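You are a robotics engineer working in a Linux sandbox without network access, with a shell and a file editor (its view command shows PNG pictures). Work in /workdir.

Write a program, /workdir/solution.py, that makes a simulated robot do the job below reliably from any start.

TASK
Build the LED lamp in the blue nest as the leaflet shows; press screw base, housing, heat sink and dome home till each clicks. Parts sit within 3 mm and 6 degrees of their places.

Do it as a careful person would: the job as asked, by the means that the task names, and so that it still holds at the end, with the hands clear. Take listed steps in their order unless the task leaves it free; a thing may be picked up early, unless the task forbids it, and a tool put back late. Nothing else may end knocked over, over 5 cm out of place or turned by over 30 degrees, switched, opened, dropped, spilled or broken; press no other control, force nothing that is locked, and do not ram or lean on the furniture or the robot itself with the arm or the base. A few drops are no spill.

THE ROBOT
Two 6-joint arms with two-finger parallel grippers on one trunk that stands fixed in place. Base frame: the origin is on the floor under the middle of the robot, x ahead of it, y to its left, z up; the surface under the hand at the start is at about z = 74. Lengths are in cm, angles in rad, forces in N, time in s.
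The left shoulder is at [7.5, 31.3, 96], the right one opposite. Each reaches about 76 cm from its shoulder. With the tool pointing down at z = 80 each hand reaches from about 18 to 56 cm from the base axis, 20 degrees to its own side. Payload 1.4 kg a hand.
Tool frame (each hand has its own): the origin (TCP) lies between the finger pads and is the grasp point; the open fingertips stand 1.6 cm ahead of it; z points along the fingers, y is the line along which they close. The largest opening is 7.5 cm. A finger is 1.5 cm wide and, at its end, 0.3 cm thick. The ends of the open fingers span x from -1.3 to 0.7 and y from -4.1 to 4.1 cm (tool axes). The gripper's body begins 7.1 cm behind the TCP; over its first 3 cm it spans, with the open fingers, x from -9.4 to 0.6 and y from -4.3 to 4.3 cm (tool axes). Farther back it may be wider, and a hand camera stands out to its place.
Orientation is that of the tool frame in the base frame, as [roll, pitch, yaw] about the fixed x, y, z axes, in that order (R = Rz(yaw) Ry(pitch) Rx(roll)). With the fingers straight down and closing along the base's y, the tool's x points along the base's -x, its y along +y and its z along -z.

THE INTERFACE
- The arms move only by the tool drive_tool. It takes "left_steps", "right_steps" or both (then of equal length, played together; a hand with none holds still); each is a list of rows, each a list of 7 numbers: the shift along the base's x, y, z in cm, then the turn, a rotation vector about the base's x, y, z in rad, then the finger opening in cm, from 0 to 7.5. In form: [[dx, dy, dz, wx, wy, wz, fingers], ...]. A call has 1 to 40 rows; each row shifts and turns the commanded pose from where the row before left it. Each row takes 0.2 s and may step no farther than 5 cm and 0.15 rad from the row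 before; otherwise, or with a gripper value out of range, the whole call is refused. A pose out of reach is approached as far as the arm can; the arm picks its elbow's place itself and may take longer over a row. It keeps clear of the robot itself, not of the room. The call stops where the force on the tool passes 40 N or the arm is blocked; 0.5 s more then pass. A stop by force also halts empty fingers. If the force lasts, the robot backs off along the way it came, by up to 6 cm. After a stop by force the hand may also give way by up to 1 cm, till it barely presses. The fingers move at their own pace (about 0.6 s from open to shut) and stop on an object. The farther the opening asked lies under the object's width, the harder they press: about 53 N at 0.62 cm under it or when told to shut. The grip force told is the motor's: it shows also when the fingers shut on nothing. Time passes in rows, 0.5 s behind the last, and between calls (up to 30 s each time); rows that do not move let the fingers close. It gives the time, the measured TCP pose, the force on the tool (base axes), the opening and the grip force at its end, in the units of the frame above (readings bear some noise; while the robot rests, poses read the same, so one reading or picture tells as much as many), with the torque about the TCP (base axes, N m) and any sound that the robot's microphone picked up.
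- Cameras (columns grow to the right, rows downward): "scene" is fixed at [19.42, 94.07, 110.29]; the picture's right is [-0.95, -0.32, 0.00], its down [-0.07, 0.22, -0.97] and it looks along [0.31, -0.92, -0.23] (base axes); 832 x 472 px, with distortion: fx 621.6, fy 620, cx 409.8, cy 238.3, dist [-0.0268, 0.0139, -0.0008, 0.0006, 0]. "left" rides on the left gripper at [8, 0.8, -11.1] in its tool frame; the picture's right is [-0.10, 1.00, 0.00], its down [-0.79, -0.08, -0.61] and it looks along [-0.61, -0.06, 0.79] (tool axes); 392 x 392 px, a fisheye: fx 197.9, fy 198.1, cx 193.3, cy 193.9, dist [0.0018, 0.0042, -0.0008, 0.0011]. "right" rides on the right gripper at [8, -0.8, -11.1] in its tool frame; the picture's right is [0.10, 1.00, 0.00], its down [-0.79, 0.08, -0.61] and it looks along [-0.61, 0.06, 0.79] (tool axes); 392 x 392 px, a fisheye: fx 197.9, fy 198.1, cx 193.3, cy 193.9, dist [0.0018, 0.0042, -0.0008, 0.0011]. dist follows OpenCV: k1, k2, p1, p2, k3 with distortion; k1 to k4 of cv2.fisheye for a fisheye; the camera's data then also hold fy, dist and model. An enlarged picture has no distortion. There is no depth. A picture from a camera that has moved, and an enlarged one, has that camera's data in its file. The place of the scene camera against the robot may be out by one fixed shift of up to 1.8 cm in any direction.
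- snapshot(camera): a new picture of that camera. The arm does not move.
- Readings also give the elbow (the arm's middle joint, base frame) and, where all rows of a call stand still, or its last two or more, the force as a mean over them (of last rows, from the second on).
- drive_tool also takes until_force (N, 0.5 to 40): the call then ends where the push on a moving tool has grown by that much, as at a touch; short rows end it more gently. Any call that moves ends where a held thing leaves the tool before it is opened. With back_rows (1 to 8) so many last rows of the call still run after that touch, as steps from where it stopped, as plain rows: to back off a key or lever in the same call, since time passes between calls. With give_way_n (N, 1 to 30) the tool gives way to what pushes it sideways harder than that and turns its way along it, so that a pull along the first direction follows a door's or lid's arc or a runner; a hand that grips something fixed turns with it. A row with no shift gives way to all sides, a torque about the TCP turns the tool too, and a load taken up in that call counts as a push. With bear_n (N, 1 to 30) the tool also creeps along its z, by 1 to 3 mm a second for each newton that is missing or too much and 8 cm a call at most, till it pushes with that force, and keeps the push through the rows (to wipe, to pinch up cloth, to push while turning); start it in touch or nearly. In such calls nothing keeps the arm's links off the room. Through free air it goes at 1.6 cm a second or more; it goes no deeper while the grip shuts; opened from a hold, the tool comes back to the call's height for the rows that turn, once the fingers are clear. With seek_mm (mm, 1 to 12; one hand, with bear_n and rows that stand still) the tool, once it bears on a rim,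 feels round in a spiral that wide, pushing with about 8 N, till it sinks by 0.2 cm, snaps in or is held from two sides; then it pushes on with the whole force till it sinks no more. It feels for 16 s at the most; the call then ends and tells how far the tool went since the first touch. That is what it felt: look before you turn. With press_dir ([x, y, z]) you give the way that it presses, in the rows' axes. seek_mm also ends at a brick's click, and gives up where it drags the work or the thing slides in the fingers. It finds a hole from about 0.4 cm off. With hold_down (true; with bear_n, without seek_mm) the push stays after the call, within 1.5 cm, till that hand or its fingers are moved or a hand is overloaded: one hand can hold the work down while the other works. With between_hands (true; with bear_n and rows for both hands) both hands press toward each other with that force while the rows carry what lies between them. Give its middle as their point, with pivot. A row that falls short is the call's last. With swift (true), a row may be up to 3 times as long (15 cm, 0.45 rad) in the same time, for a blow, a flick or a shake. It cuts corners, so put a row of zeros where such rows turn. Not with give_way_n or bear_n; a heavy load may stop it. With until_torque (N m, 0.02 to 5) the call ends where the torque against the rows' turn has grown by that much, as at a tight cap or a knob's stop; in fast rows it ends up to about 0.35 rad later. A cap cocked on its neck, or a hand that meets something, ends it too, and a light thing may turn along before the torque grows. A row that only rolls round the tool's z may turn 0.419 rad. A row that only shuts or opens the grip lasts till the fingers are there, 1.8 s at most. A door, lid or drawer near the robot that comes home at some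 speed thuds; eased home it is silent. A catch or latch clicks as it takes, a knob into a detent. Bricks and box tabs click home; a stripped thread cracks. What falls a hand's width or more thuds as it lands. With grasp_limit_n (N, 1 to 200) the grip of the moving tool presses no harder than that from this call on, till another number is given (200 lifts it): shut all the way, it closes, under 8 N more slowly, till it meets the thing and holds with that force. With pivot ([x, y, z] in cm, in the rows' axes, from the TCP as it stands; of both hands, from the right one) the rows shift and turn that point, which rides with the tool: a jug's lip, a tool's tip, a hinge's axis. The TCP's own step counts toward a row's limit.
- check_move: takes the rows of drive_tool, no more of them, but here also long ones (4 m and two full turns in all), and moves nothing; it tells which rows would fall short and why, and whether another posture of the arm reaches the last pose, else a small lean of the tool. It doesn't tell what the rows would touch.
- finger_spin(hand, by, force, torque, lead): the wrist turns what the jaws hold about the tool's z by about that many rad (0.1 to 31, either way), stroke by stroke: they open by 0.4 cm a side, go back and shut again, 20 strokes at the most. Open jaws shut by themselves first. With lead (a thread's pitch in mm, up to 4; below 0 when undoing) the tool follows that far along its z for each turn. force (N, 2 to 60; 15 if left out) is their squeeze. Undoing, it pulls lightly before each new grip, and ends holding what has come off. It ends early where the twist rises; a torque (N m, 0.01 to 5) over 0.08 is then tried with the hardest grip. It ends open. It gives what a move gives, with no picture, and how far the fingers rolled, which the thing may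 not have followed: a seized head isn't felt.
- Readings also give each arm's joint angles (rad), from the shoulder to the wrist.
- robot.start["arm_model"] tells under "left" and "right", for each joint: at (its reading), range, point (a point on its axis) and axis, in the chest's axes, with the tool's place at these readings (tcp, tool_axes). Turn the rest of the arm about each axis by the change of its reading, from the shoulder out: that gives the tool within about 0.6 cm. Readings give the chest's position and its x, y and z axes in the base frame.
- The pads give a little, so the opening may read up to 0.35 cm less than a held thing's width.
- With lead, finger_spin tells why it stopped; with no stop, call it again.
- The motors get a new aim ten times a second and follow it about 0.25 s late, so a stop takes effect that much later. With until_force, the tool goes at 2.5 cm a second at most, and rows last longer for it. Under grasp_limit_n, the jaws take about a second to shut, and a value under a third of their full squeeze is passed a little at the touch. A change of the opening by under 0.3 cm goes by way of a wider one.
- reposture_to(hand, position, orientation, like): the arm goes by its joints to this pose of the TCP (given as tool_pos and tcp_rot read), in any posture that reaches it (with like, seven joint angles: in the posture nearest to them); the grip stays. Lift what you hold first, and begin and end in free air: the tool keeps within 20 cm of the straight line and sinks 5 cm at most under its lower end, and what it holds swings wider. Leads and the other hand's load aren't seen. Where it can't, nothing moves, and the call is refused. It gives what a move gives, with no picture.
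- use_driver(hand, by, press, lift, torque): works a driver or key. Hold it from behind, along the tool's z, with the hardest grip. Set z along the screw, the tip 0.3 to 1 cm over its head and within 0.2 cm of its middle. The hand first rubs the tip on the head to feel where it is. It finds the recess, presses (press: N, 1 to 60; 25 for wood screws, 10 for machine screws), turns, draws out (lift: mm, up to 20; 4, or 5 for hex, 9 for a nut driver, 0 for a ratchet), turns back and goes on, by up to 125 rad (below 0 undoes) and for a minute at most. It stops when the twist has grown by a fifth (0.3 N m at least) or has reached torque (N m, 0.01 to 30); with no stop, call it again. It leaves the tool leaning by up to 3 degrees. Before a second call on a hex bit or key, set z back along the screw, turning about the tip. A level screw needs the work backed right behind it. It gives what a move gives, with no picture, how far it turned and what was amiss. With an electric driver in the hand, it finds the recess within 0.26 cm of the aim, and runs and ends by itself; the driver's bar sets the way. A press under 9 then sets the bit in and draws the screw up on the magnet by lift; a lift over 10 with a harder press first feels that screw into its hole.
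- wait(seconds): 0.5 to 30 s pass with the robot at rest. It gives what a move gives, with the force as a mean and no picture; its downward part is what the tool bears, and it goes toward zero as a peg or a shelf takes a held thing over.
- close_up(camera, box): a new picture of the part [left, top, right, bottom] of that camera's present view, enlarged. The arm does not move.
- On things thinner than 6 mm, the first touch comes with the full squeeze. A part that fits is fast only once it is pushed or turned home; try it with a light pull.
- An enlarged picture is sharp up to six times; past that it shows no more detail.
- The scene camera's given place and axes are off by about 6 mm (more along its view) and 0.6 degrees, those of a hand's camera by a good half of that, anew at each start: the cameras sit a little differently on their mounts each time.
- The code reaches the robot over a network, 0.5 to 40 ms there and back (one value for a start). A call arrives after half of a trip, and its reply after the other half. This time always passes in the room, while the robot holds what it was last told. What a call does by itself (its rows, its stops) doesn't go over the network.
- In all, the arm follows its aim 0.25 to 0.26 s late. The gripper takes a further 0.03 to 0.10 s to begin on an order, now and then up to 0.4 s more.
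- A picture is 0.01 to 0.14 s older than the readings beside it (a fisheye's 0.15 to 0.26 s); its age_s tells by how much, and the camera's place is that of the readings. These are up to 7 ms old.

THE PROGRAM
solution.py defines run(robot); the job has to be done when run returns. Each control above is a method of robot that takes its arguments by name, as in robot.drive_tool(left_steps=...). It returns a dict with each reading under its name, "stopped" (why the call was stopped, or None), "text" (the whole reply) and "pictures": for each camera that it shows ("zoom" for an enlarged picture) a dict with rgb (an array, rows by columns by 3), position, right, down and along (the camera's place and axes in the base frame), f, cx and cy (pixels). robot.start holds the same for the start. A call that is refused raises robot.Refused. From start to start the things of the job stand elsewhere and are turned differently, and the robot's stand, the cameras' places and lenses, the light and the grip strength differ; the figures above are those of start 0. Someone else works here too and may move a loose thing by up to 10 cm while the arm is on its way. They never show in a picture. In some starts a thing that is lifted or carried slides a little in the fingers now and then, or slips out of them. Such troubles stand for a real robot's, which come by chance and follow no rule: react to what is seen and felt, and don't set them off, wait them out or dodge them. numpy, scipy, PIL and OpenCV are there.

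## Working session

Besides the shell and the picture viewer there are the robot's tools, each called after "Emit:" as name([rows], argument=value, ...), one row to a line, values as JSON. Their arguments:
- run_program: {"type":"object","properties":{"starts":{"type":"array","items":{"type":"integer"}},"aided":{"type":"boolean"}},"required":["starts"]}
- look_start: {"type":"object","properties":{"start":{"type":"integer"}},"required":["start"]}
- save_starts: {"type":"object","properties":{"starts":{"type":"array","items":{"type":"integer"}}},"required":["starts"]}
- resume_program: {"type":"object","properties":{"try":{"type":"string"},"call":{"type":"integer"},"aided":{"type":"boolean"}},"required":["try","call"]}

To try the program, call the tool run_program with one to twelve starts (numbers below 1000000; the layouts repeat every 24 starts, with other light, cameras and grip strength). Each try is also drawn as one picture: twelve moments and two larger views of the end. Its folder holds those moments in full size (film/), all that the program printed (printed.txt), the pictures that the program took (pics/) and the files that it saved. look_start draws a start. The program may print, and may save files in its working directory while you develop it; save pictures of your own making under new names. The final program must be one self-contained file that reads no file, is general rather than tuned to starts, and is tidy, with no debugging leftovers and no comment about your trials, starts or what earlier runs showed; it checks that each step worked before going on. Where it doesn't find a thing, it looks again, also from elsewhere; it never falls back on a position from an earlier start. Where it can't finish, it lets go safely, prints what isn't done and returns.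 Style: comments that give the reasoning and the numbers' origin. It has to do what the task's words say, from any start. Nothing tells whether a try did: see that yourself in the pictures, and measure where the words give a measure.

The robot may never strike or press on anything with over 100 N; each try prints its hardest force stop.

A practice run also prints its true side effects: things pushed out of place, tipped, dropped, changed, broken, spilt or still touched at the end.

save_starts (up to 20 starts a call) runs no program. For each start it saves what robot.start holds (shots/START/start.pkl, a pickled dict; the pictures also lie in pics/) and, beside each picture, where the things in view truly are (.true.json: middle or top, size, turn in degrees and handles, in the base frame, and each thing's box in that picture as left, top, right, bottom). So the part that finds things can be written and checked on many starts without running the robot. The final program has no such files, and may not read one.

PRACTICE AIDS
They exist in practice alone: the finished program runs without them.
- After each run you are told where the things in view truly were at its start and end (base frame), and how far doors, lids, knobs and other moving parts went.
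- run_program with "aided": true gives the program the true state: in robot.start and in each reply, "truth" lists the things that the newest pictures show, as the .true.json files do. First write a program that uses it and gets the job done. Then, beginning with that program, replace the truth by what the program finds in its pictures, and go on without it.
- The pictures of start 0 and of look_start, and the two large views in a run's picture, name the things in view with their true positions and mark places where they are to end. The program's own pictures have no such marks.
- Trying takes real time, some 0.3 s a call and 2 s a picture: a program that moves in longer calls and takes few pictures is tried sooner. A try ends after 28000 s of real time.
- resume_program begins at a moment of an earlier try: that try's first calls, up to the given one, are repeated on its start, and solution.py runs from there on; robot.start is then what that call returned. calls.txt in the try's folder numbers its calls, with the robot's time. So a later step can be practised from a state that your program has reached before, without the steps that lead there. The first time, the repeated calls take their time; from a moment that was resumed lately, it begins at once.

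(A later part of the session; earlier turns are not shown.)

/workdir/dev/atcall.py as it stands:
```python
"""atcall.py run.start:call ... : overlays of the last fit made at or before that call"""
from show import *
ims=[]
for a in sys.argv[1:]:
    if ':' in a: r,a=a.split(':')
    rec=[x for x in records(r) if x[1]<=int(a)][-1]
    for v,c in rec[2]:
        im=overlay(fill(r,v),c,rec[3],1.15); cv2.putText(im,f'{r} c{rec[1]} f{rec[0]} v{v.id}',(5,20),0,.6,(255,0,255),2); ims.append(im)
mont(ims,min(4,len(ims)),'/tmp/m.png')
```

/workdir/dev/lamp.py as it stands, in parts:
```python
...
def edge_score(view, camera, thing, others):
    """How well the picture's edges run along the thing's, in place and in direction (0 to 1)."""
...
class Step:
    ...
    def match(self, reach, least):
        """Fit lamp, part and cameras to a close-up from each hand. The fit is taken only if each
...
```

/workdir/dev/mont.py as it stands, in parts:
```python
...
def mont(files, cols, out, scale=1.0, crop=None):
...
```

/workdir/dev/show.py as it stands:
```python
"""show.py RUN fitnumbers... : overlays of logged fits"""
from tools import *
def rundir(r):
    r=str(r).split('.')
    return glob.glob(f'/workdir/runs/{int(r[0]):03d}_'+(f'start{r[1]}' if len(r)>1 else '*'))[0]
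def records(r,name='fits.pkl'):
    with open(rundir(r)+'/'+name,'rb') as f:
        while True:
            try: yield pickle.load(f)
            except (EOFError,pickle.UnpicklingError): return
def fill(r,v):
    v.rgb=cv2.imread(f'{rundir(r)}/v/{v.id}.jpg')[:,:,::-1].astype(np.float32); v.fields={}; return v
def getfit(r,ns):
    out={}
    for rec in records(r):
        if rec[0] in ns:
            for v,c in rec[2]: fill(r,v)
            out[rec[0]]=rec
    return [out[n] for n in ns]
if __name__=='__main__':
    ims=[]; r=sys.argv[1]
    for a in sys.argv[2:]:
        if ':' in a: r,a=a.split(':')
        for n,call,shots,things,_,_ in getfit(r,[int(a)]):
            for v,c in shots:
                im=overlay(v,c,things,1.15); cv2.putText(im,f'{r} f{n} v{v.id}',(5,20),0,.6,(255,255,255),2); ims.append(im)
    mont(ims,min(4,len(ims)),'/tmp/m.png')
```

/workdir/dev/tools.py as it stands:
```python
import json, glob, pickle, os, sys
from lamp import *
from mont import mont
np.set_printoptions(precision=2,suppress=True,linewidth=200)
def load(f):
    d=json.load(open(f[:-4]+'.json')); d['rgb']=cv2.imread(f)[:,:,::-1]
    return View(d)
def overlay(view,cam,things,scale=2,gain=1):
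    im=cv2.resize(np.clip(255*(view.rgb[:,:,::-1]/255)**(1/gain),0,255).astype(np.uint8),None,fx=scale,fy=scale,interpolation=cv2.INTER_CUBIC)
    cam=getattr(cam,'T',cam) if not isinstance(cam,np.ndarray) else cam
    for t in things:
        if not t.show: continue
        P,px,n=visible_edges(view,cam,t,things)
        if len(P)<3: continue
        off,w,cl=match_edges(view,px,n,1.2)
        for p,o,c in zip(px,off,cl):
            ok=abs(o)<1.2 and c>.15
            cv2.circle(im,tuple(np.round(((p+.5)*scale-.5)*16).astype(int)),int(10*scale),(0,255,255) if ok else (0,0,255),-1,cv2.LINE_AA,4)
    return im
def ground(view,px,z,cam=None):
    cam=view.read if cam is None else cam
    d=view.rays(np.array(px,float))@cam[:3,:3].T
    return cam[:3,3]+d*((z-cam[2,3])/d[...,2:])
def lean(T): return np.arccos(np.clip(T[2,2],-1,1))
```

```bash
cd /workdir/runs; sed -n 1,110p 061_start36/log.txt | grep -vE "mount|go (left|right)" | sed -E 's/ [0-9]+s\]/]/; s/\[ /[/g; s/ +/ /g; s/,//g; s/\.0\b//g; s/([^0-9])0\./\1./g' | cut -c1-170 | head -60; cat 059_start12/printed.txt | head
```

```text
[7] find_nest left True [.00 .00 -.04] [-.99 2.43 .00] [51.48 -.33 74.00] lean[.00 .00] yaw-89.5 f3 .97
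[8] identify [39.75 13.00] .98 lamp housing [39.06 13.45 74.17] TRUE [38.9 13.8] z74 tilt0 yaw41 f9 scrba:.00/74.9 lamho:.98/74.2 drisl:.00/74.1 heasi:.00/74.7 difdo:.58/
[9] identify [40.50 -7.00] 1.00 diffuser dome [41.15 -7.42 74.08] TRUE [40.7 -7] z74 tilt0 yaw-100 f15 scrba:.12/74.1 lamho:.00/73.6 drisl:.00/74.2 heasi:.00/74.7 difdo:1
[10] identify [56.75 21.00] .88 diode board [58.56 20.65 75.90] TRUE [58.4 20.8] z75.8 tilt0 yaw-111 f21 scrba:.00/73.9 lamho:.00/74 drisl:.00/73.7 heasi:.00/74.2 difdo:.
[11] holder parho:.73/74.2 [56.79 15.67 74.00] lean[.00 .00] yaw-109.1 TRUE [56.5 15.9] z74 tilt0 yaw-111 f22
[12] identify [56.50 -11.75] .88 heat sink [58.10 -11.66 74.14] TRUE [57.6 -11.4] z74 tilt0 yaw94 f28 scrba:.00/73.8 lamho:.00/74.2 drisl:.00/74.4 heasi:.88/74.1 difdo:.0
[13] identify [64.75 -23.75] .33 screw base [64.76 -20.47 73.82] f34 scrba:.33/73.8 lamho:.18/74 drisl:.00/73.9 heasi:.00/73.9 difdo:.00/74 diobo:.00/75.8
[14] identify [56.25 3.00] .00 screw base [55.55 3.68 73.95] f40 scrba:.00/74 lamho:.00/73.6 drisl:.00/73.9 heasi:.00/73.8 difdo:.00/73.7 diobo:.00/75.6
[15] identify [47.50 -16.50] .97 driver sleeve [47.48 -15.84 73.81] TRUE [46.8 -15.2] z74 tilt0 yaw-92 f46 scrba:.00/73.9 lamho:.00/74 drisl:.97/73.8 heasi:.00/73.9 difdo
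[16] identify [68.75 15.00] .44 diffuser dome [73.42 11.87 74.00] f52 scrba:.30/74.2 lamho:.18/73.9 drisl:.00/73.8 heasi:.00/74.1 difdo:.44/74 diobo:.00/75.7
[20] find_nest right True [.45 -.72 .24] [-.52 -.20 .46] [51.48 -.33 74.00] lean[.00 .00] yaw-89.5 f53 .97
[21] identify [66.50 -24.75] .47 diffuser dome [68.87 -24.06 73.95] f59 scrba:.00/74 lamho:.20/74 drisl:.00/74.2 heasi:.00/74 difdo:.47/73.9 diobo:.00/75.9
[22] identify [56.50 2.25] .38 screw base [55.63 2.22 73.99] f65 scrba:.38/74 lamho:.00/74.1 drisl:.00/73.8 heasi:.00/73.6 difdo:.00/73.9 diobo:.00/75.7
[23] identify [65.25 -16.00] .36 diffuser dome [70.22 -17.41 73.94] f71 scrba:.00/74.2 lamho:.21/74.1 drisl:.00/74.1 heasi:.00/74.5 difdo:.36/73.9 diobo:.00/75.7
[27] find_nest left True [.10 -.06 .18] [-1.24 2.08 .60] [51.48 -.33 74.00] lean[.00 .00] yaw-89.5 f72 .97
[28] identify [57.25 -37.75] .27 screw base [56.44 -37.81 74.00] f78 scrba:.27/74 lamho:.00/73.9 drisl:.00/74 heasi:.00/74 difdo:.00/74.1 diobo:.00/76
[29] identify [55.75 3.25] .00 screw base [54.55 4.34 74.05] f84 scrba:.00/74.1 lamho:.00/74 drisl:.00/73.7 heasi:.00/73.8 difdo:.00/74.1 diobo:.00/75.8
[33] find_nest right True [.73 -.72 .33] [-.77 -.26 .62] [51.48 -.33 74.00] lean[.00 .00] yaw-89.5 f85 .97
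[34] identify [51.75 30.25] .58 diffuser dome [52.22 28.84 73.98] TRUE [40.7 -7] z74 tilt0 yaw-100 f91 scrba:.38/74 lamho:.00/73.9 drisl:.00/73.9 heasi:.00/73.9 difdo:.58
[38] find_nest left True [.02 .05 .07] [-1.91 1.89 -.32] [51.48 -.33 74.00] lean[.00 .00] yaw-89.5 f92 .96
[39] identify [71.00 14.50] .21 diffuser dome [73.77 13.15 74.05] f98 scrba:.00/74.1 lamho:.18/74 drisl:.00/73.7 heasi:.00/73.9 difdo:.21/74 diobo:.00/75.8
[40] identify [68.25 6.00] .45 lamp housing [71.18 3.19 74.07] f104 scrba:.00/74 lamho:.45/74.1 drisl:.00/74.1 heasi:.00/74.1 difdo:.29/74 diobo:.00/75.7
[41] identify [56.50 3.25] .00 screw base [55.77 4.25 73.78] f110 scrba:.00/73.8 lamho:.00/73.7 drisl:.00/74.1 heasi:.00/73.6 difdo:.00/73.8 diobo:.00/75.4
[45] find_nest right True [.52 -.75 .29] [-.37 .04 .42] [51.48 -.33 74.00] lean[.00 .00] yaw-89.5 f111 .98
[46] identify [68.75 -4.50] .33 diffuser dome [72.11 -3.20 73.82] f117 scrba:.00/74 lamho:.26/73.9 drisl:.00/73.9 heasi:.00/74.1 difdo:.33/73.8 diobo:.00/75.7
[47] identify [56.75 2.50] .00 screw base [55.60 1.64 74.08] f123 scrba:.00/74.1 lamho:.00/73.8 drisl:.00/73.8 heasi:.00/74 difdo:.00/73.9 diobo:.00/75.8
[48] identify [64.25 -26.25] .31 diffuser dome [68.93 -23.67 73.93] f129 scrba:.00/74.1 lamho:.15/73.7 drisl:.00/74.2 heasi:.00/74 difdo:.31/73.9 diobo:.00/75.8
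[52] find_nest left True [.40 .38 -.24] [-.50 2.37 -.37] [51.48 -.33 74.00] lean[.00 .00] yaw-89.5 f130 .96
[53] identify [67.75 -2.50] .35 diffuser dome [71.87 -5.48 73.85] f136 scrba:.00/74.1 lamho:.30/73.8 drisl:.00/74 heasi:.00/74.1 difdo:.35/73.9 diobo:.00/76.2
[54] identify [56.50 3.00] .00 screw base [56.01 3.45 73.63] f142 scrba:.00/73.6 lamho:.00/73.9 drisl:.00/73.8 heasi:.00/74 difdo:.00/73.7 diobo:.00/75.7
[55] identify [69.00 15.00] .00 screw base [66.79 13.70 74.02] f148 scrba:.00/74 lamho:.00/74 drisl:.00/73.8 heasi:.00/74 difdo:.00/74 diobo:.00/75.8
[59] find_nest right True [.45 -.69 .07] [-.69 -.19 .25] [51.48 -.33 74.00] lean[.00 .00] yaw-89.5 f149 .97
[60] identify [70.25 8.50] .27 lamp housing [73.22 9.52 73.94] f155 scrba:.00/74.1 lamho:.27/73.9 drisl:.00/74.1 heasi:.00/74 difdo:.22/73.8 diobo:.00/75.8
[61] identify [56.75 2.75] .34 screw base [55.96 2.35 73.84] f161 scrba:.34/73.8 lamho:.00/74 drisl:.00/74 heasi:.00/73.6 difdo:.00/73.8 diobo:.00/75.4
[62] identify [64.25 -25.25] .00 screw base [62.47 -24.03 73.95] f167 scrba:.00/74 lamho:.00/73.9 drisl:.00/73.9 heasi:.00/74.1 difdo:.00/74 diobo:.00/75.7
[66] find_nest left True [.01 .12 -.03] [-.89 2.46 -.07] [51.48 -.33 74.00] lean[.00 .00] yaw-89.5 f168 .97
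[67] identify [40.00 13.25] .97 lamp housing [39.05 13.47 74.21] TRUE [38.9 13.8] z74 tilt0 yaw41 f198 scrba:.00/75 lamho:.97/74.2 drisl:.00/74.3 heasi:.00/74.8 difdo:.66
[68] identify [40.75 -7.00] 1.00 diffuser dome [41.14 -7.44 74.07] TRUE [40.7 -7] z74 tilt0 yaw-100 f228 scrba:.17/74.1 lamho:.00/73.6 drisl:.00/74.1 heasi:.00/74.7 difdo
[69] identify [56.75 -11.50] .88 heat sink [58.01 -11.56 74.24] TRUE [57.6 -11.4] z74 tilt0 yaw94 f258 scrba:.00/73.5 lamho:.00/74.1 drisl:.00/74.5 heasi:.88/74.2 difdo:.
[70] identify [57.25 21.00] .87 diode board [58.48 20.67 75.99] TRUE [58.4 20.8] z75.8 tilt0 yaw-111 f288 scrba:.00/73.9 lamho:.00/73.9 drisl:.00/74.2 heasi:.00/74.1 difd
[71] holder parho:.74/74.2 [56.78 15.69 74.00] lean[.00 .00] yaw-109.1 TRUE [56.5 15.9] z74 tilt0 yaw-111 f289
[72] identify [65.50 -23.75] .43 diffuser dome [69.39 -25.35 73.96] f319 scrba:.00/74.1 lamho:.17/73.9 drisl:.00/74.1 heasi:.00/74 difdo:.43/74 diobo:.00/75.8 tipba:.00/7
[73] identify [56.25 3.25] .72 screw base [55.49 3.17 74.84] TRUE [56.3 3.3] z73 tilt51 yaw-53 f349 scrba:.00/74 lamho:.00/73.9 drisl:.00/74 heasi:.00/73.8 difdo:.00/73.9
[74] identify [47.75 -16.50] .97 driver sleeve [47.46 -15.77 73.86] TRUE [46.8 -15.2] z74 tilt0 yaw-92 f379 scrba:.00/73.9 lamho:.00/74 drisl:.97/73.9 heasi:.00/73.9 difd
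[75] identify [68.75 15.00] .44 diffuser dome [73.32 11.92 74.05] f409 scrba:.30/74.2 lamho:.17/74 drisl:.00/73.9 heasi:.00/74.1 difdo:.44/74 diobo:.00/75.8 tipba:.24/74.
[78] sight_nest left True [.47 .53 -.46] [-.39 2.68 -.78] f410 .96
[83] TROUBLE the tipped screw base is not where it was seen
[90] find_nest right True [.36 -.75 .30] [-.51 -.21 .45] [51.48 -.33 74.00] lean[.00 .00] yaw-89.5 f488 .97
[91] identify [40.75 -7.75] 1.00 diffuser dome [41.15 -7.43 74.08] TRUE [40.7 -7] z74 tilt0 yaw-100 f518 scrba:.16/74.1 lamho:.00/74 drisl:.00/73.8 heasi:.00/75 difdo:1.0
[92] identify [39.75 15.00] .94 lamp housing [39.04 13.28 74.19] TRUE [38.9 13.8] z74 tilt0 yaw41 f548 scrba:.00/73.8 lamho:.94/74.2 drisl:.00/74 heasi:.00/74.6 difdo:.00
[93] identify [57.25 -12.00] .84 heat sink [57.90 -11.85 74.32] TRUE [57.6 -11.4] z74 tilt0 yaw94 f578 scrba:.00/73 lamho:.00/73.7 drisl:.00/74.6 heasi:.84/74.3 difdo:.00
[94] identify [66.50 -24.50] .41 diffuser dome [68.81 -24.13 73.96] f608 scrba:.00/74.1 lamho:.19/73.9 drisl:.00/74.2 heasi:.00/74.2 difdo:.41/74 diobo:.00/75.9 tipba:.00
[95] holder parho:.35/73.8 [56.78 15.69 74.00] lean[.00 .00] yaw-109.1 TRUE [56.5 15.9] z74 tilt0 yaw-111 f609
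[96] identify [57.50 19.75] .78 diode board [58.54 20.49 75.93] TRUE [58.4 20.8] z75.8 tilt0 yaw-111 f639 scrba:.34/73.8 lamho:.00/73.8 drisl:.00/73.8 heasi:.00/73.6 difd
[97] holder parho:.68/73.6 [56.85 15.49 74.00] lean[.00 .00] yaw-110.8 TRUE [56.5 15.9] z74 tilt0 yaw-111 f640
[98] identify [47.75 -15.75] .90 driver sleeve [47.48 -15.67 73.76] TRUE [46.8 -15.2] z74 tilt0 yaw-92 f670 scrba:.00/73.7 lamho:.00/73.9 drisl:.90/73.8 heasi:.00/73.9 di
[99] identify [56.75 2.25] .63 screw base [56.06 2.69 74.23] TRUE [56.3 2.7] z73.2 tilt52 yaw-33 f700 scrba:.00/74.1 lamho:.00/73.8 drisl:.00/73.9 heasi:.00/74.1 difdo:.0
[100] identify [65.50 -15.25] .35 diffuser dome [69.89 -12.18 74.23] f730 scrba:.00/74 lamho:.18/74.2 drisl:.00/74 heasi:.00/73.9 difdo:.35/74.2 diobo:.00/75.7 tipba:.00/
[100] TROUBLE there is no way to reach the tipped screw base
[107] find_nest left True [.02 -.01 .23] [-1.12 2.31 .67] [51.48 -.33 74.00] lean[.00 .00] yaw-89.5 f731 .97
Trouble: the screw base is not where it was seen.
Trouble: there is no way to reach the tipped screw base.
Trouble: the tipped screw base is not where it was seen.
Trouble: the screw base is not where it was seen.
Trouble: the screw base is not where it was seen.
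Trouble: there is no way to reach the driver board.
Trouble: there is no way to reach the driver board.
Trouble: there is no way to reach the driver board.
Trouble: there is no way to reach the driver board.
Trouble: there is no way to reach the driver board.
```

```bash
cd /workdir/runs; awk -F'[][ ]' '$2>=107 && $2<=175' 061_start36/log.txt | grep -vE "mount|identify.*(dome|housing|sink|sleeve|diode)" | sed -E 's/ [0-9]+s\]/]/; s/\[ /[/g; s/ +/ /g; s/,//g; s/\.0\b//g; s/([^0-9])0\./\1./g' | cut -c1-150 | head -40; cd ../dev; python3 atcall.py 61.36:73 79 99 120 124 128 130 132 2>&1 | tail -3
```

```text
[107] find_nest left True [.02 -.01 .23] [-1.12 2.31 .67] [51.48 -.33 74.00] lean[.00 .00] yaw-89.5 f731 .97
[109] identify [59.00 -39.50] .26 screw base [58.13 -39.81 74.00] f791 scrba:.26/74 lamho:.00/73.9 drisl:.00/73.9 heasi:.00/74 difdo:.00/74.2 diobo:.0
[110] holder parho:.00/74.1 [56.85 15.49 74.00] lean[.00 .00] yaw-110.8 TRUE [56.5 15.9] z74 tilt0 yaw-111 f792
[111] identify [53.25 10.75] .35 screw base [56.38 10.19 74.40] f822 scrba:.00/74.9 lamho:.16/73.8 drisl:.00/73.7 heasi:.00/74 difdo:.00/73.6 diobo:.0
[112] holder parho:.71/73.8 [56.80 15.62 74.00] lean[.00 .00] yaw-109.6 TRUE [56.5 15.9] z74 tilt0 yaw-111 f823
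[114] identify [56.25 2.50] .54 screw base [56.87 2.14 74.23] TRUE [56.3 2.7] z73.2 tilt52 yaw-33 f883 scrba:.00/73.8 lamho:.00/74 drisl:.00/73.6 heas
[115] go left [.07 -.09 -.10] [-.20 -.32 -.09] [29.91 33.10 95.87]
[116] go right [-.05 -.17 .04] [.02 .90 -.25] [29.69 -15.08 94.66]
[118] find_nest right True [.58 -.73 .30] [-.72 -.40 .56] [51.48 -.33 74.00] lean[.00 .00] yaw-89.5 f884 .97
[121] identify [55.00 -12.75] .44 screw base [59.32 -13.06 74.35] f974 scrba:.00/74 lamho:.00/73.9 drisl:.00/74.1 heasi:.00/74.1 difdo:.00/74.1 diobo:
[122] go right [.13 -.12 .03] [.10 -.21 -.12] [29.29 -32.15 95.67]
[123] go left [.06 -.01 -.17] [-.06 .34 .04] [43.92 26.02 95.94]
[125] find_nest left True [-.03 .04 .05] [-1.91 1.88 -.24] [51.48 -.33 74.00] lean[.00 .00] yaw-89.5 f975 .96
[127] identify [53.75 11.25] .33 screw base [55.36 9.22 74.33] f1035 scrba:.00/74.9 lamho:.00/74 drisl:.00/74.3 heasi:.00/74.2 difdo:.00/73.9 diobo:.0
[131] identify [56.50 2.75] .55 screw base [55.67 2.80 74.66] TRUE [56.3 2.7] z73.2 tilt52 yaw-33 f1155 scrba:.00/74 lamho:.00/73.5 drisl:.00/73.9 hea
[132] go left [-.26 -.15 -.03] [-.46 .14 -.12] [30.29 33.11 95.98]
[133] go right [.17 -.09 -.03] [.05 .23 -.31] [43.25 -25.18 95.73]
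[135] find_nest right True [.55 -.76 .31] [-.45 .02 .40] [51.48 -.33 74.00] lean[.00 .00] yaw-89.5 f1156 .98
[137] identify [56.75 2.00] .44 screw base [56.10 2.94 74.02] f1216 scrba:.38/74.1 lamho:.00/74 drisl:.00/74 heasi:.00/74.2 difdo:.00/74.4 diobo:.00/7
[138] identify [64.50 -26.00] .28 screw base [67.37 -25.31 74.35] f1246 scrba:.00/74.2 lamho:.12/73.8 drisl:.00/74.2 heasi:.00/74 difdo:.16/74.1 diobo
[139] go right [-.14 -.06 -.15] [.31 .54 .21] [29.59 -32.18 95.84]
[140] go left [-.02 -.07 -.17] [.11 .19 -.29] [44.05 6.03 96.12]
[142] find_nest left True [.40 .41 -.30] [-.61 2.39 -.40] [51.48 -.33 74.00] lean[.00 .00] yaw-89.5 f1247 .97
[144] identify [56.50 2.50] .64 screw base [55.60 2.76 74.80] TRUE [56.3 2.7] z73.2 tilt52 yaw-33 f1307 scrba:.00/73.7 lamho:.00/73.8 drisl:.00/74.2 h
[145] identify [69.00 15.00] .26 screw base [72.26 14.86 74.78] f1337 scrba:.00/74.2 lamho:.00/74 drisl:.00/73.9 heasi:.00/74.1 difdo:.00/74 diobo:.00
[146] go left [.06 .17 -.30] [.19 .40 .30] [57.11 2.19 85.00]
[147] go left [.12 -.00 -.47] [.11 .25 .24] [57.05 2.36 82.16]
[148] sight_nest left True [.47 .51 -.44] [-.39 2.81 -.85] f1338 .92
[161] go left [.15 -.20 .40] [-.23 -.33 -.03] [54.07 2.67 80.65]
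[161] PLAN screw base left yaw 1 tilt 27 endyaw -34
[163] go left [.31 -.12 .60] [-.33 -.41 .06] [53.78 2.71 84.23]
[164] go left [-.03 -.23 -.34] [.38 .16 -.03] [54.70 2.17 85.17]
[165] go left [.02 -.13 -.43] [.33 .10 .06] [54.65 2.07 82.44]
[166] sight_nest left True [.53 .65 -.47] [-.46 2.58 -.38] f1445 .91
[167] sight scrba:.66/73.1 [57.97 2.68 73.06] lean[-.61 .12] yaw0 tool [55.18 2.72 81.97] TRUE [56.1 3] z73.9 tilt4 yaw-15 f1449
[167] PLAN screw base left yaw -28 tilt 27 endyaw -34
[168] go left [.23 -.19 .69] [-.53 -.82 .09] [54.42 2.26 84.18]
[169] go left [.05 -.07 -.31] [-.05 .40 -.24] [57.00 2.31 85.18]
[170] go left [.11 -.04 -.37] [-.13 .25 -.24] [56.94 2.28 82.37]
[171] sight_nest left True [.49 .58 -.40] [-.16 2.85 -.64] f1450 .89
```

View /tmp/m.png

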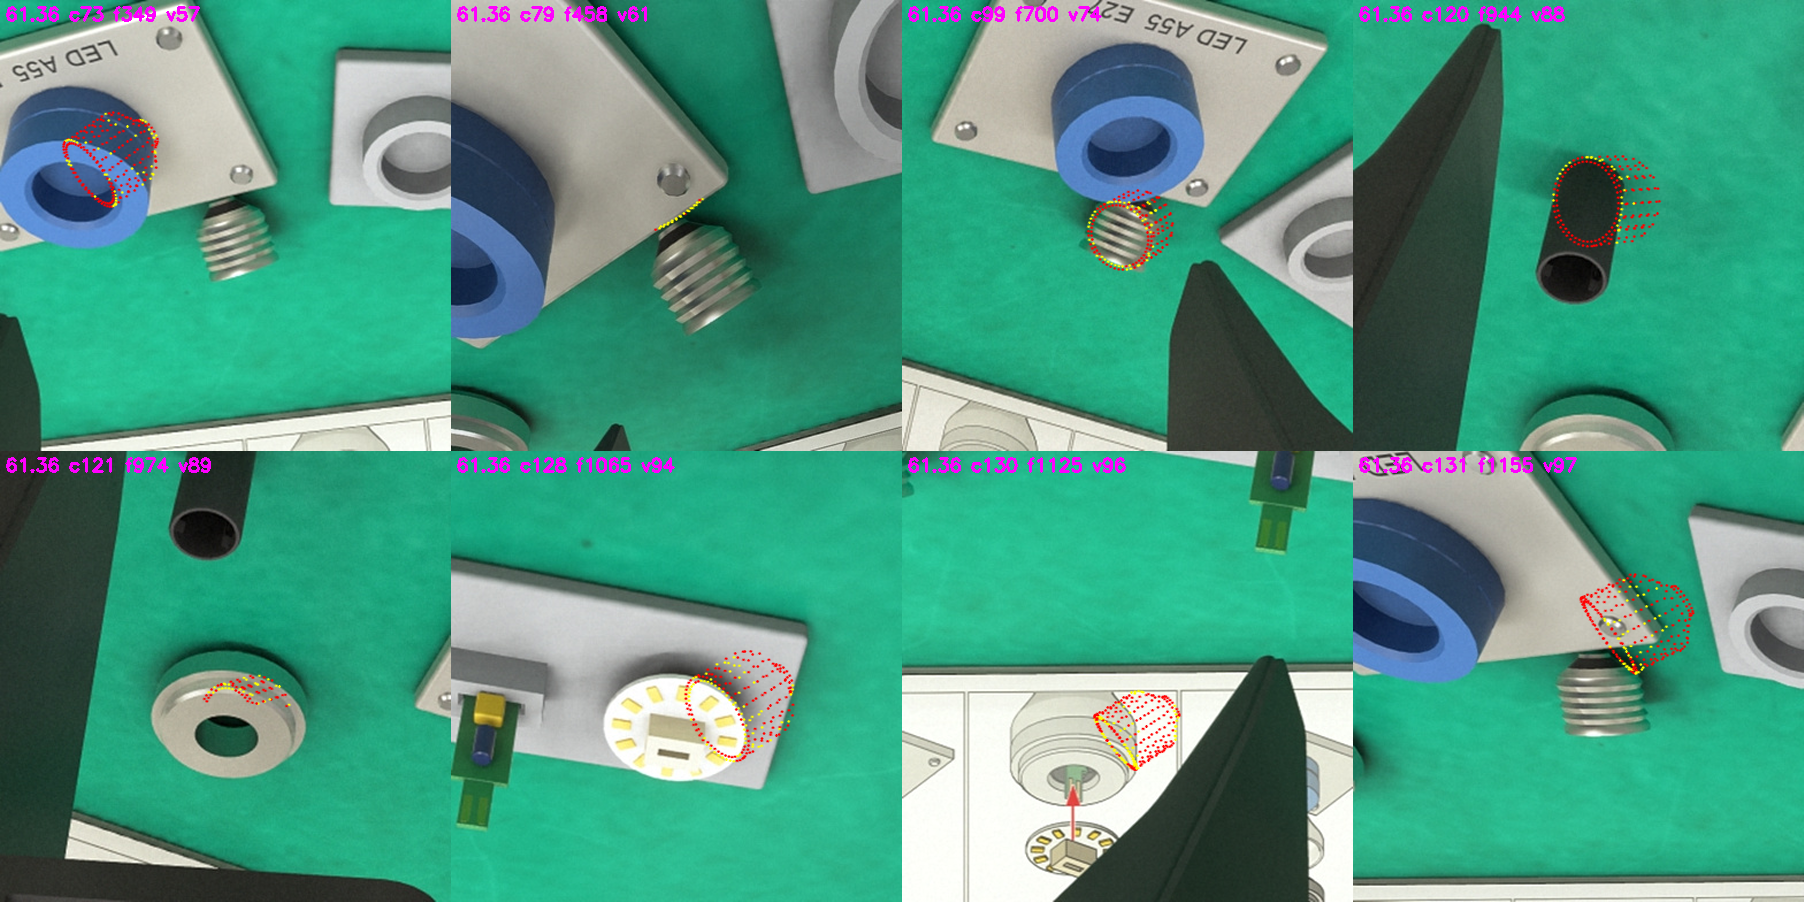

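```bash
cd /workdir/dev; cat show.py | head -50; cat src/4_find.py
```

```text
"""show.py RUN fitnumbers... : overlays of logged fits"""
from tools import *
def rundir(r):
    r=str(r).split('.')
    return glob.glob(f'/workdir/runs/{int(r[0]):03d}_'+(f'start{r[1]}' if len(r)>1 else '*'))[0]
def records(r,name='fits.pkl'):
    with open(rundir(r)+'/'+name,'rb') as f:
        while True:
            try: yield pickle.load(f)
            except (EOFError,pickle.UnpicklingError): return
def fill(r,v):
    v.rgb=cv2.imread(f'{rundir(r)}/v/{v.id}.jpg')[:,:,::-1].astype(np.float32); v.fields={}; return v
def getfit(r,ns):
    out={}
    for rec in records(r):
        if rec[0] in ns:
            for v,c in rec[2]: fill(r,v)
            out[rec[0]]=rec
    return [out[n] for n in ns]
if __name__=='__main__':
    ims=[]; r=sys.argv[1]
    for a in sys.argv[2:]:
        if ':' in a: r,a=a.split(':')
        for n,call,shots,things,_,_ in getfit(r,[int(a)]):
            for v,c in shots:
                im=overlay(v,c,things,1.15); cv2.putText(im,f'{r} f{n} v{v.id}',(5,20),0,.6,(255,255,255),2); ims.append(im)
    mont(ims,min(4,len(ims)),'/tmp/m.png')
# ---------------------------------------------------------------- recognising things


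def spots_on_table(view, camera, known, test):
    """Where patches that pass the colour test lie on the table, the clearest first.

    What the known things hide is left out.
    """
    per_cm = 4
    x, y = (np.arange(low - 8, high + 8, 1 / per_cm) for low, high in WORK_AREA)
    points = np.stack(np.broadcast_arrays(x[:, None], y[None, :], TABLE + 2.0), axis=-1)
    pixels = view.pixels(apply(inverse(camera), points))
    rays = unit(points - camera[:3, 3]).reshape(-1, 3)
    hidden = ~view.holds(pixels)
    for thing in known:
        hidden |= np.isfinite(thing.depth(camera[:3, 3], rays)).reshape(hidden.shape)

    def disc(cm):
        return cv2.getStructuringElement(cv2.MORPH_ELLIPSE, (cm * per_cm + 1,) * 2)

    mask = (test(view.colours(pixels)) & ~hidden).astype(np.uint8)
    # Whatever is over 11 cm wide is furniture: the leaflet, a bin, the floor.
    furniture = cv2.morphologyEx(mask, cv2.MORPH_OPEN, disc(11))
    mask[cv2.dilate(furniture | hidden.astype(np.uint8), disc(2)) > 0] = 0
    near, wide = (cv2.GaussianBlur(mask.astype(np.float32), (0, 0), cm * per_cm) for cm in (1.3, 4))
    score = near - wide
    score[[0, -1]] = score[:, [0, -1]] = 1
    peaks = (score >= cv2.dilate(score, disc(6))) & (score > 0.05)
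    for axis, (low, high) in enumerate(WORK_AREA):
        peaks &= (points[..., axis] > low) & (points[..., axis] < high)
    return points[peaks][np.argsort(-score[peaks])] - 2 * UP


def has_colours(kind, view, camera, T, hands):
    """Whether the picture shows this kind's colours at the right places."""
    for points, test, share in kind.marks:
        points = apply(T, points)
        pixels = view.pixels(apply(inverse(camera), points))
        sight = points - camera[:3, 3]
        clear = view.holds(pixels)
        for hand in hands:
            clear &= hand.depth(camera[:3, 3], unit(sight)) > np.linalg.norm(sight, axis=1)
        if clear.sum() < 4 or test(view.colours(pixels[clear])).mean() < share:
            return False
    return True


def edge_score(view, camera, thing, others):
    """How well the picture's edges run along the thing's, in place and in direction (0 to 1)."""
    _, pixels, normals = visible_edges(view, camera, thing, [thing, *others])
    if len(pixels) < 20:
        return 0.0
    near = max(1.2, 0.035 * view.focal[0] / np.linalg.norm((thing.T - camera)[:3, 3]))
    offset, _, across = match_edges(view, pixels, normals, 1.2)
    _, _, along = match_edges(view, pixels, normals[:, ::-1] * (1, -1), 1.2)
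    return float(np.mean((np.abs(offset) < near) & (across > 0.2) & (across > along)))


def at_level(kind, T, camera, level):
    """Slide a thing along the line of sight to the height at which it stands."""
    sight = apply(T, kind.height / 2 * UP) - camera[:3, 3]
    return pose(sight * np.clip((level - T[2, 3]) / sight[2], -0.25, 0.25)) @ T


def recognise(kind, view, camera, guesses, others, reach, level=None):
    """Look for a thing near the guessed poses. Gives (score, pose); the score is 0 if it is not there.

    With the height at which it stands, the best match will do; without, several are tried.
    """
    found = search(view, camera, kind.solids, guesses, others, reach, max(0.12, kind.radius / 40))
    results = []
    for T in found[:5] if level is None else [at_level(kind, found[0], camera, level)]:
        thing = Node(T, kind.solids, 1.0, (0.02, 0.02, 0.15 * kind.keyed))
        fit([(view, Node(camera))], [thing, *others], 0.25)
        # Only a wide search can stray to something else.
        likely = reach <= 1 or has_colours(kind, view, camera, thing.T, others)
        results.append((likely * edge_score(view, camera, thing, others), thing.T))
        if results[-1][0] > 0.75:
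            break
    return max(results, key=lambda result: result[0])


RIB_TURNS = np.radians(np.arange(0, 180, 2))


def rib_evidence(view, camera, sleeve, hands):
    """For each of RIB_TURNS, how much of the shading in the sleeve's mouth its ribs explain.

    The ribs are black on black, too faint for edges. So each turn is drawn, and the picture
    is fitted with one brightness for each face of a rib over a smoothly shaded wall.
    """
    x, y = np.mgrid[-0.84:0.85:0.03, -0.84:0.85:0.03].reshape(2, -1)
    mouth = np.c_[x, y, np.full_like(x, SLEEVE.height)][np.hypot(x, y) < 0.84]
    points = apply(sleeve, mouth)
    pixels = view.pixels(apply(inverse(camera), points))
    sight = points - camera[:3, 3]
    eye = apply(inverse(sleeve), camera[:3, 3])
    rays = unit(mouth - eye)
    through = np.linalg.norm((eye - rays * eye[2] / rays[:, 2:])[:, :2], axis=1) < 1.0
    keep = view.holds(pixels) & ~through
    for hand in hands:
        keep &= hand.depth(camera[:3, 3], unit(sight)) > np.linalg.norm(sight, axis=1)
    if keep.sum() < 800:
        return np.zeros(len(RIB_TURNS))
    grey = view.colours(pixels[keep], cv2.GaussianBlur(view.rgb.mean(axis=2), (0, 0), 1.0))
    (x, y, _), rays = mouth[keep].T, rays[keep]
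    smooth = np.linalg.qr(np.array([x ** i * y ** j for i in range(5) for j in range(5 - i)]).T)[0]
    grey = grey - smooth @ (smooth.T @ grey)
    evidence = []
    for angle in RIB_TURNS:
        R = turn(angle * UP)
        hits = [rib.hit(eye @ R, rays @ R) for rib in RIBS]
        far = np.array([hit[0] for hit in hits])
        first = np.minimum(far.min(axis=0), 1e3)
        inside = np.linalg.norm((eye + rays * first[:, None])[:, :2], axis=1) < 0.895
        faces = np.array([inside & (depth == first) & (face == k)
                          for rib, (depth, face) in zip(RIBS, hits)
                          for k in np.flatnonzero(rib.faces[:, 2] > 0.1)], float).T
        faces -= smooth @ (smooth.T @ faces)
        # The sloping tops catch the light: they can only be brighter than the wall.
        lit = np.maximum(faces.T @ grey, 0)
        evidence.append(np.sum(lit ** 2 / (np.sum(faces ** 2, axis=0) + 3)) / (grey @ grey))
    return np.array(evidence)
```

```bash
cd /workdir/dev; cat > t_tip.py <<'E'
from show import *
import collections
r=sys.argv[1]; B=collections.defaultdict(list)
for n,call,shots,things,a,truth in records(r):
    t=truth.get('screw base')
    if things[0].solids and len(things[0].solids)==2 and isinstance(things[0].solids[0],Lathe) and things[0].T[2,2]<.95 and t and np.linalg.norm(things[0].T[:2,3]-t['centre'][:2])<3 and things[0].quality>.4:
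        B[call].append((n,shots,things,t))
ims=[]
for call,L in B.items():
    v,c=L[0][1][0]; fill(r,v)
    S=sorted([(edge_score(v,c.T,th[0],th[1:]),i) for i,(n,s,th,t) in enumerate(L)],reverse=True)
    n,s,th,t=L[S[0][1]]; T=th[0].T
    print(call,f'{S[0][0]:.2f}',T[:3,3].round(2),f'lean {np.degrees(np.arccos(T[2,2])):.0f} to {np.degrees(np.arctan2(T[1,2],T[0,2])):.0f}',t['centre'],t['tilt'],t['yaw'],[round(x[0],2) for x in S[1:4]])
    im=overlay(v,c,th,1.15); cv2.putText(im,f'c{call}',(5,20),0,.6,(255,0,255),2); ims.append(im)
mont([ims[i] for i in map(int,sys.argv[2:])],4,'/tmp/m.png')
E
python3 t_tip.py 61.36 1 2 3 4 -4 -3 -2 -1
```

```text
73 0.72 [55.49  3.17 74.84] lean 46 to 8 [56.3, 3.3, 75.3] 51 -53.0 [0.55, 0.41, 0.37]
79 0.91 [54.6   2.17 70.82] lean 46 to 8 [56.3, 3.3, 75.3] 51 -53.0 [0.91, 0.88, 0.83]
81 0.64 [54.06  2.85 71.73] lean 46 to 6 [56.3, 3.3, 75.3] 51 -53.0 [0.57, 0.47, 0.36]
83 0.00 [53.77  2.89 72.28] lean 46 to 1 [56.6, 2.7, 75.4] 64 -43.0 []
99 0.63 [56.06  2.69 74.23] lean 47 to -12 [56.3, 2.7, 75.3] 52 -33.0 [0.46, 0.45, 0.37]
114 0.54 [56.87  2.14 74.23] lean 45 to 0 [56.3, 2.7, 75.3] 52 -33.0 [0.48, 0.48, 0.45]
131 0.56 [55.67  2.8  74.66] lean 46 to -5 [56.3, 2.7, 75.3] 52 -33.0 [0.51, 0.46, 0.39]
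137 0.45 [56.1   2.94 74.02] lean 46 to -11 [56.3, 2.7, 75.3] 52 -33.0 [0.4, 0.39, 0.37]
144 0.63 [55.6   2.76 74.8 ] lean 47 to -7 [56.3, 2.7, 75.3] 52 -33.0 [0.6, 0.37, 0.3]
149 0.65 [55.62  2.81 74.76] lean 48 to -7 [56.3, 2.7, 75.3] 52 -33.0 [0.65, 0.64, 0.49]
151 0.86 [55.63  2.74 74.7 ] lean 50 to -8 [56.3, 2.7, 75.3] 52 -33.0 [0.84, 0.51, 0.42]
153 0.91 [55.51  2.62 74.71] lean 52 to -9 [56.3, 2.7, 75.3] 52 -33.0 [0.91, 0.91, 0.45]
155 0.86 [55.63  2.7  74.76] lean 52 to -9 [56.3, 2.7, 75.3] 52 -33.0 [0.86, 0.86, 0.86]
157 0.85 [55.59  2.8  74.74] lean 52 to -9 [56.3, 2.7, 75.3] 52 -33.0 [0.85, 0.85, 0.84]
159 0.84 [55.72  2.83 74.87] lean 51 to -10 [56.3, 2.7, 75.3] 49 -31.0 [0.82, 0.82, 0.82]
```

View /tmp/m.png

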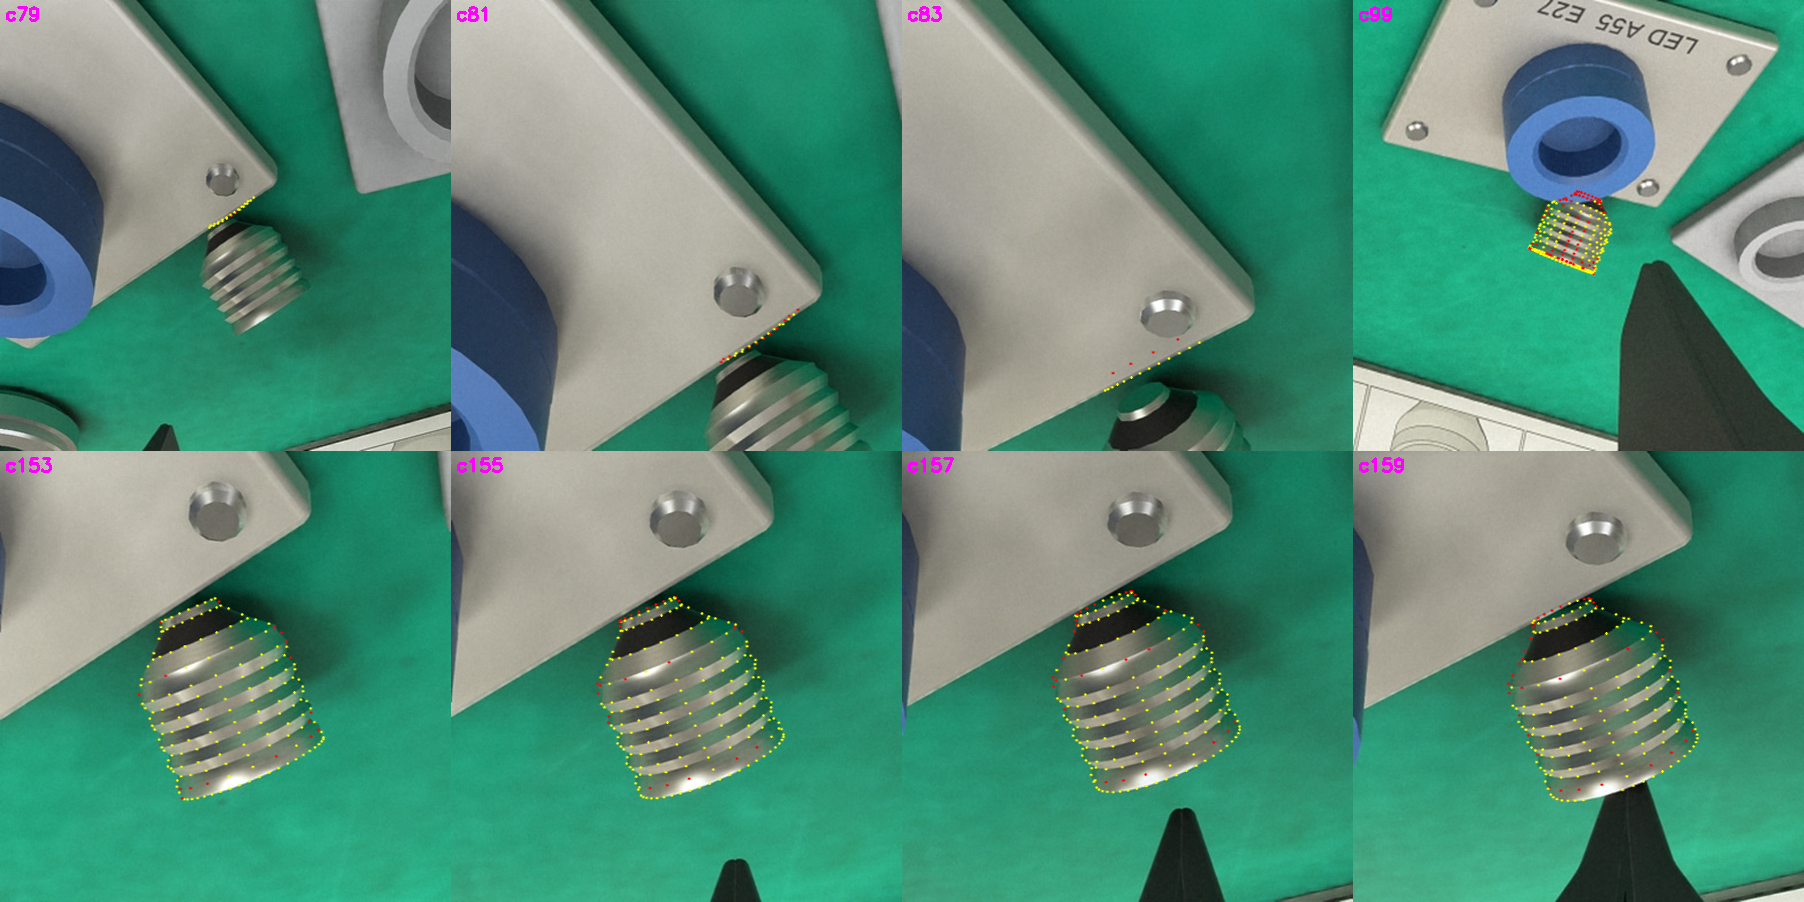

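```bash
cd /workdir/dev; cat > t_n.py <<'E'
from show import *
import collections,re
N=collections.defaultdict(list)
for d in sorted(glob.glob('/workdir/runs/061_*')):
    r='61.'+d.split('start')[1]
    calls={}
    for l in open(d+'/log.txt'):
        m=re.match(r'\[(\d+) \d+s\] sight (\w+):.*?\[(.*?)\]',l)
        if m: calls[int(m[1])]=(m[2],np.array(m[3].split(),float))
    for n,call,shots,things,a,truth in records(r):
        if call in calls and np.linalg.norm(things[0].T[:3,3]-calls[call][1])<.02:
            N[calls[call][0]].append(int(things[0].tally[0][1]))
for k,v in N.items(): print(k,len(v),np.percentile(v,[0,1,10,50,100]))
E
python3 t_n.py; grep -n "def visible_edges" -A32 src/1_vision.py
```

```text
scrba 96 [ 56.   67.4  85.5 116.  116. ]
drisl 186 [ 94.   114.55 129.   163.   164.  ]
lamho 93 [187.  187.  194.4 218.  238. ]
dribo 105 [117.   124.16 143.4  158.   183.  ]
heasi 139 [208.  209.  217.8 231.  244. ]
diobo 68 [131.   132.34 137.7  167.   182.  ]
difdo 191 [31.  31.9 44.  59.  69. ]
285:def visible_edges(view, camera, thing, things):
286-    """The thing's edge points in sight: place, pixel and the edge's normal there."""
287-    eye, back = camera[:3, 3], inverse(camera)
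288-    points, tangents = thing.edges(eye)
289-    index = np.flatnonzero(view.holds(view.pixels(apply(back, points))))
290-    for other in things:
291-        sight = points[index] - eye
292-        far = np.linalg.norm(sight, axis=1)
293-        index = index[other.depth(eye, sight / far[:, None]) > far - 0.04]
294-    points, tangents = points[index], tangents[index]
295-    pixels = view.pixels(apply(back, points))
296-    along = unit(view.pixels(apply(back, points + 0.01 * tangents)) - pixels)
297-    return points, pixels, np.c_[-along[:, 1], along[:, 0]]
298-
299-
300-def find_steps(view, pixels, normals, reach):
301-    """Colour steps across each edge point: their offsets (px) and how clear they are (0 to 1)."""
302-    offsets = np.arange(-reach - 3.0, reach + 4)
303-    along = np.c_[normals[:, 1], -normals[:, 0]]
304-    # Averaging along the edge takes the grain out without blurring the step.
305-    sideways = np.linspace(-3, 3, 5) if view.fisheye is None else np.linspace(-1, 1, 3)
306-    grid = (pixels[:, None, None] + offsets[None, :, None, None] * normals[:, None, None]
307-            + sideways[None, None, :, None] * along[:, None, None])
308-    line = view.colours(grid).mean(axis=2)
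309-    slope = 0.7 * (line[:, 3:-1] - line[:, 1:-3]) + 0.3 * (line[:, 4:] - line[:, :-4])
310-    slope = np.linalg.norm(slope, axis=2)
311-    before, at, after = slope[:, :-2], slope[:, 1:-1], slope[:, 2:]
312-    peak = (at > before) & (at >= after)
313-    place = offsets[3:-3] + np.where(
314-        peak, 0.5 * (after - before) / np.maximum(2 * at - before - after, 1e-6), 0)
315-    clear = np.maximum(at - 6, 0)  # grain alone gives steps of up to about 6 grey levels
316-    return place, np.where(peak, clear / (clear + 15), 0)
317-
```

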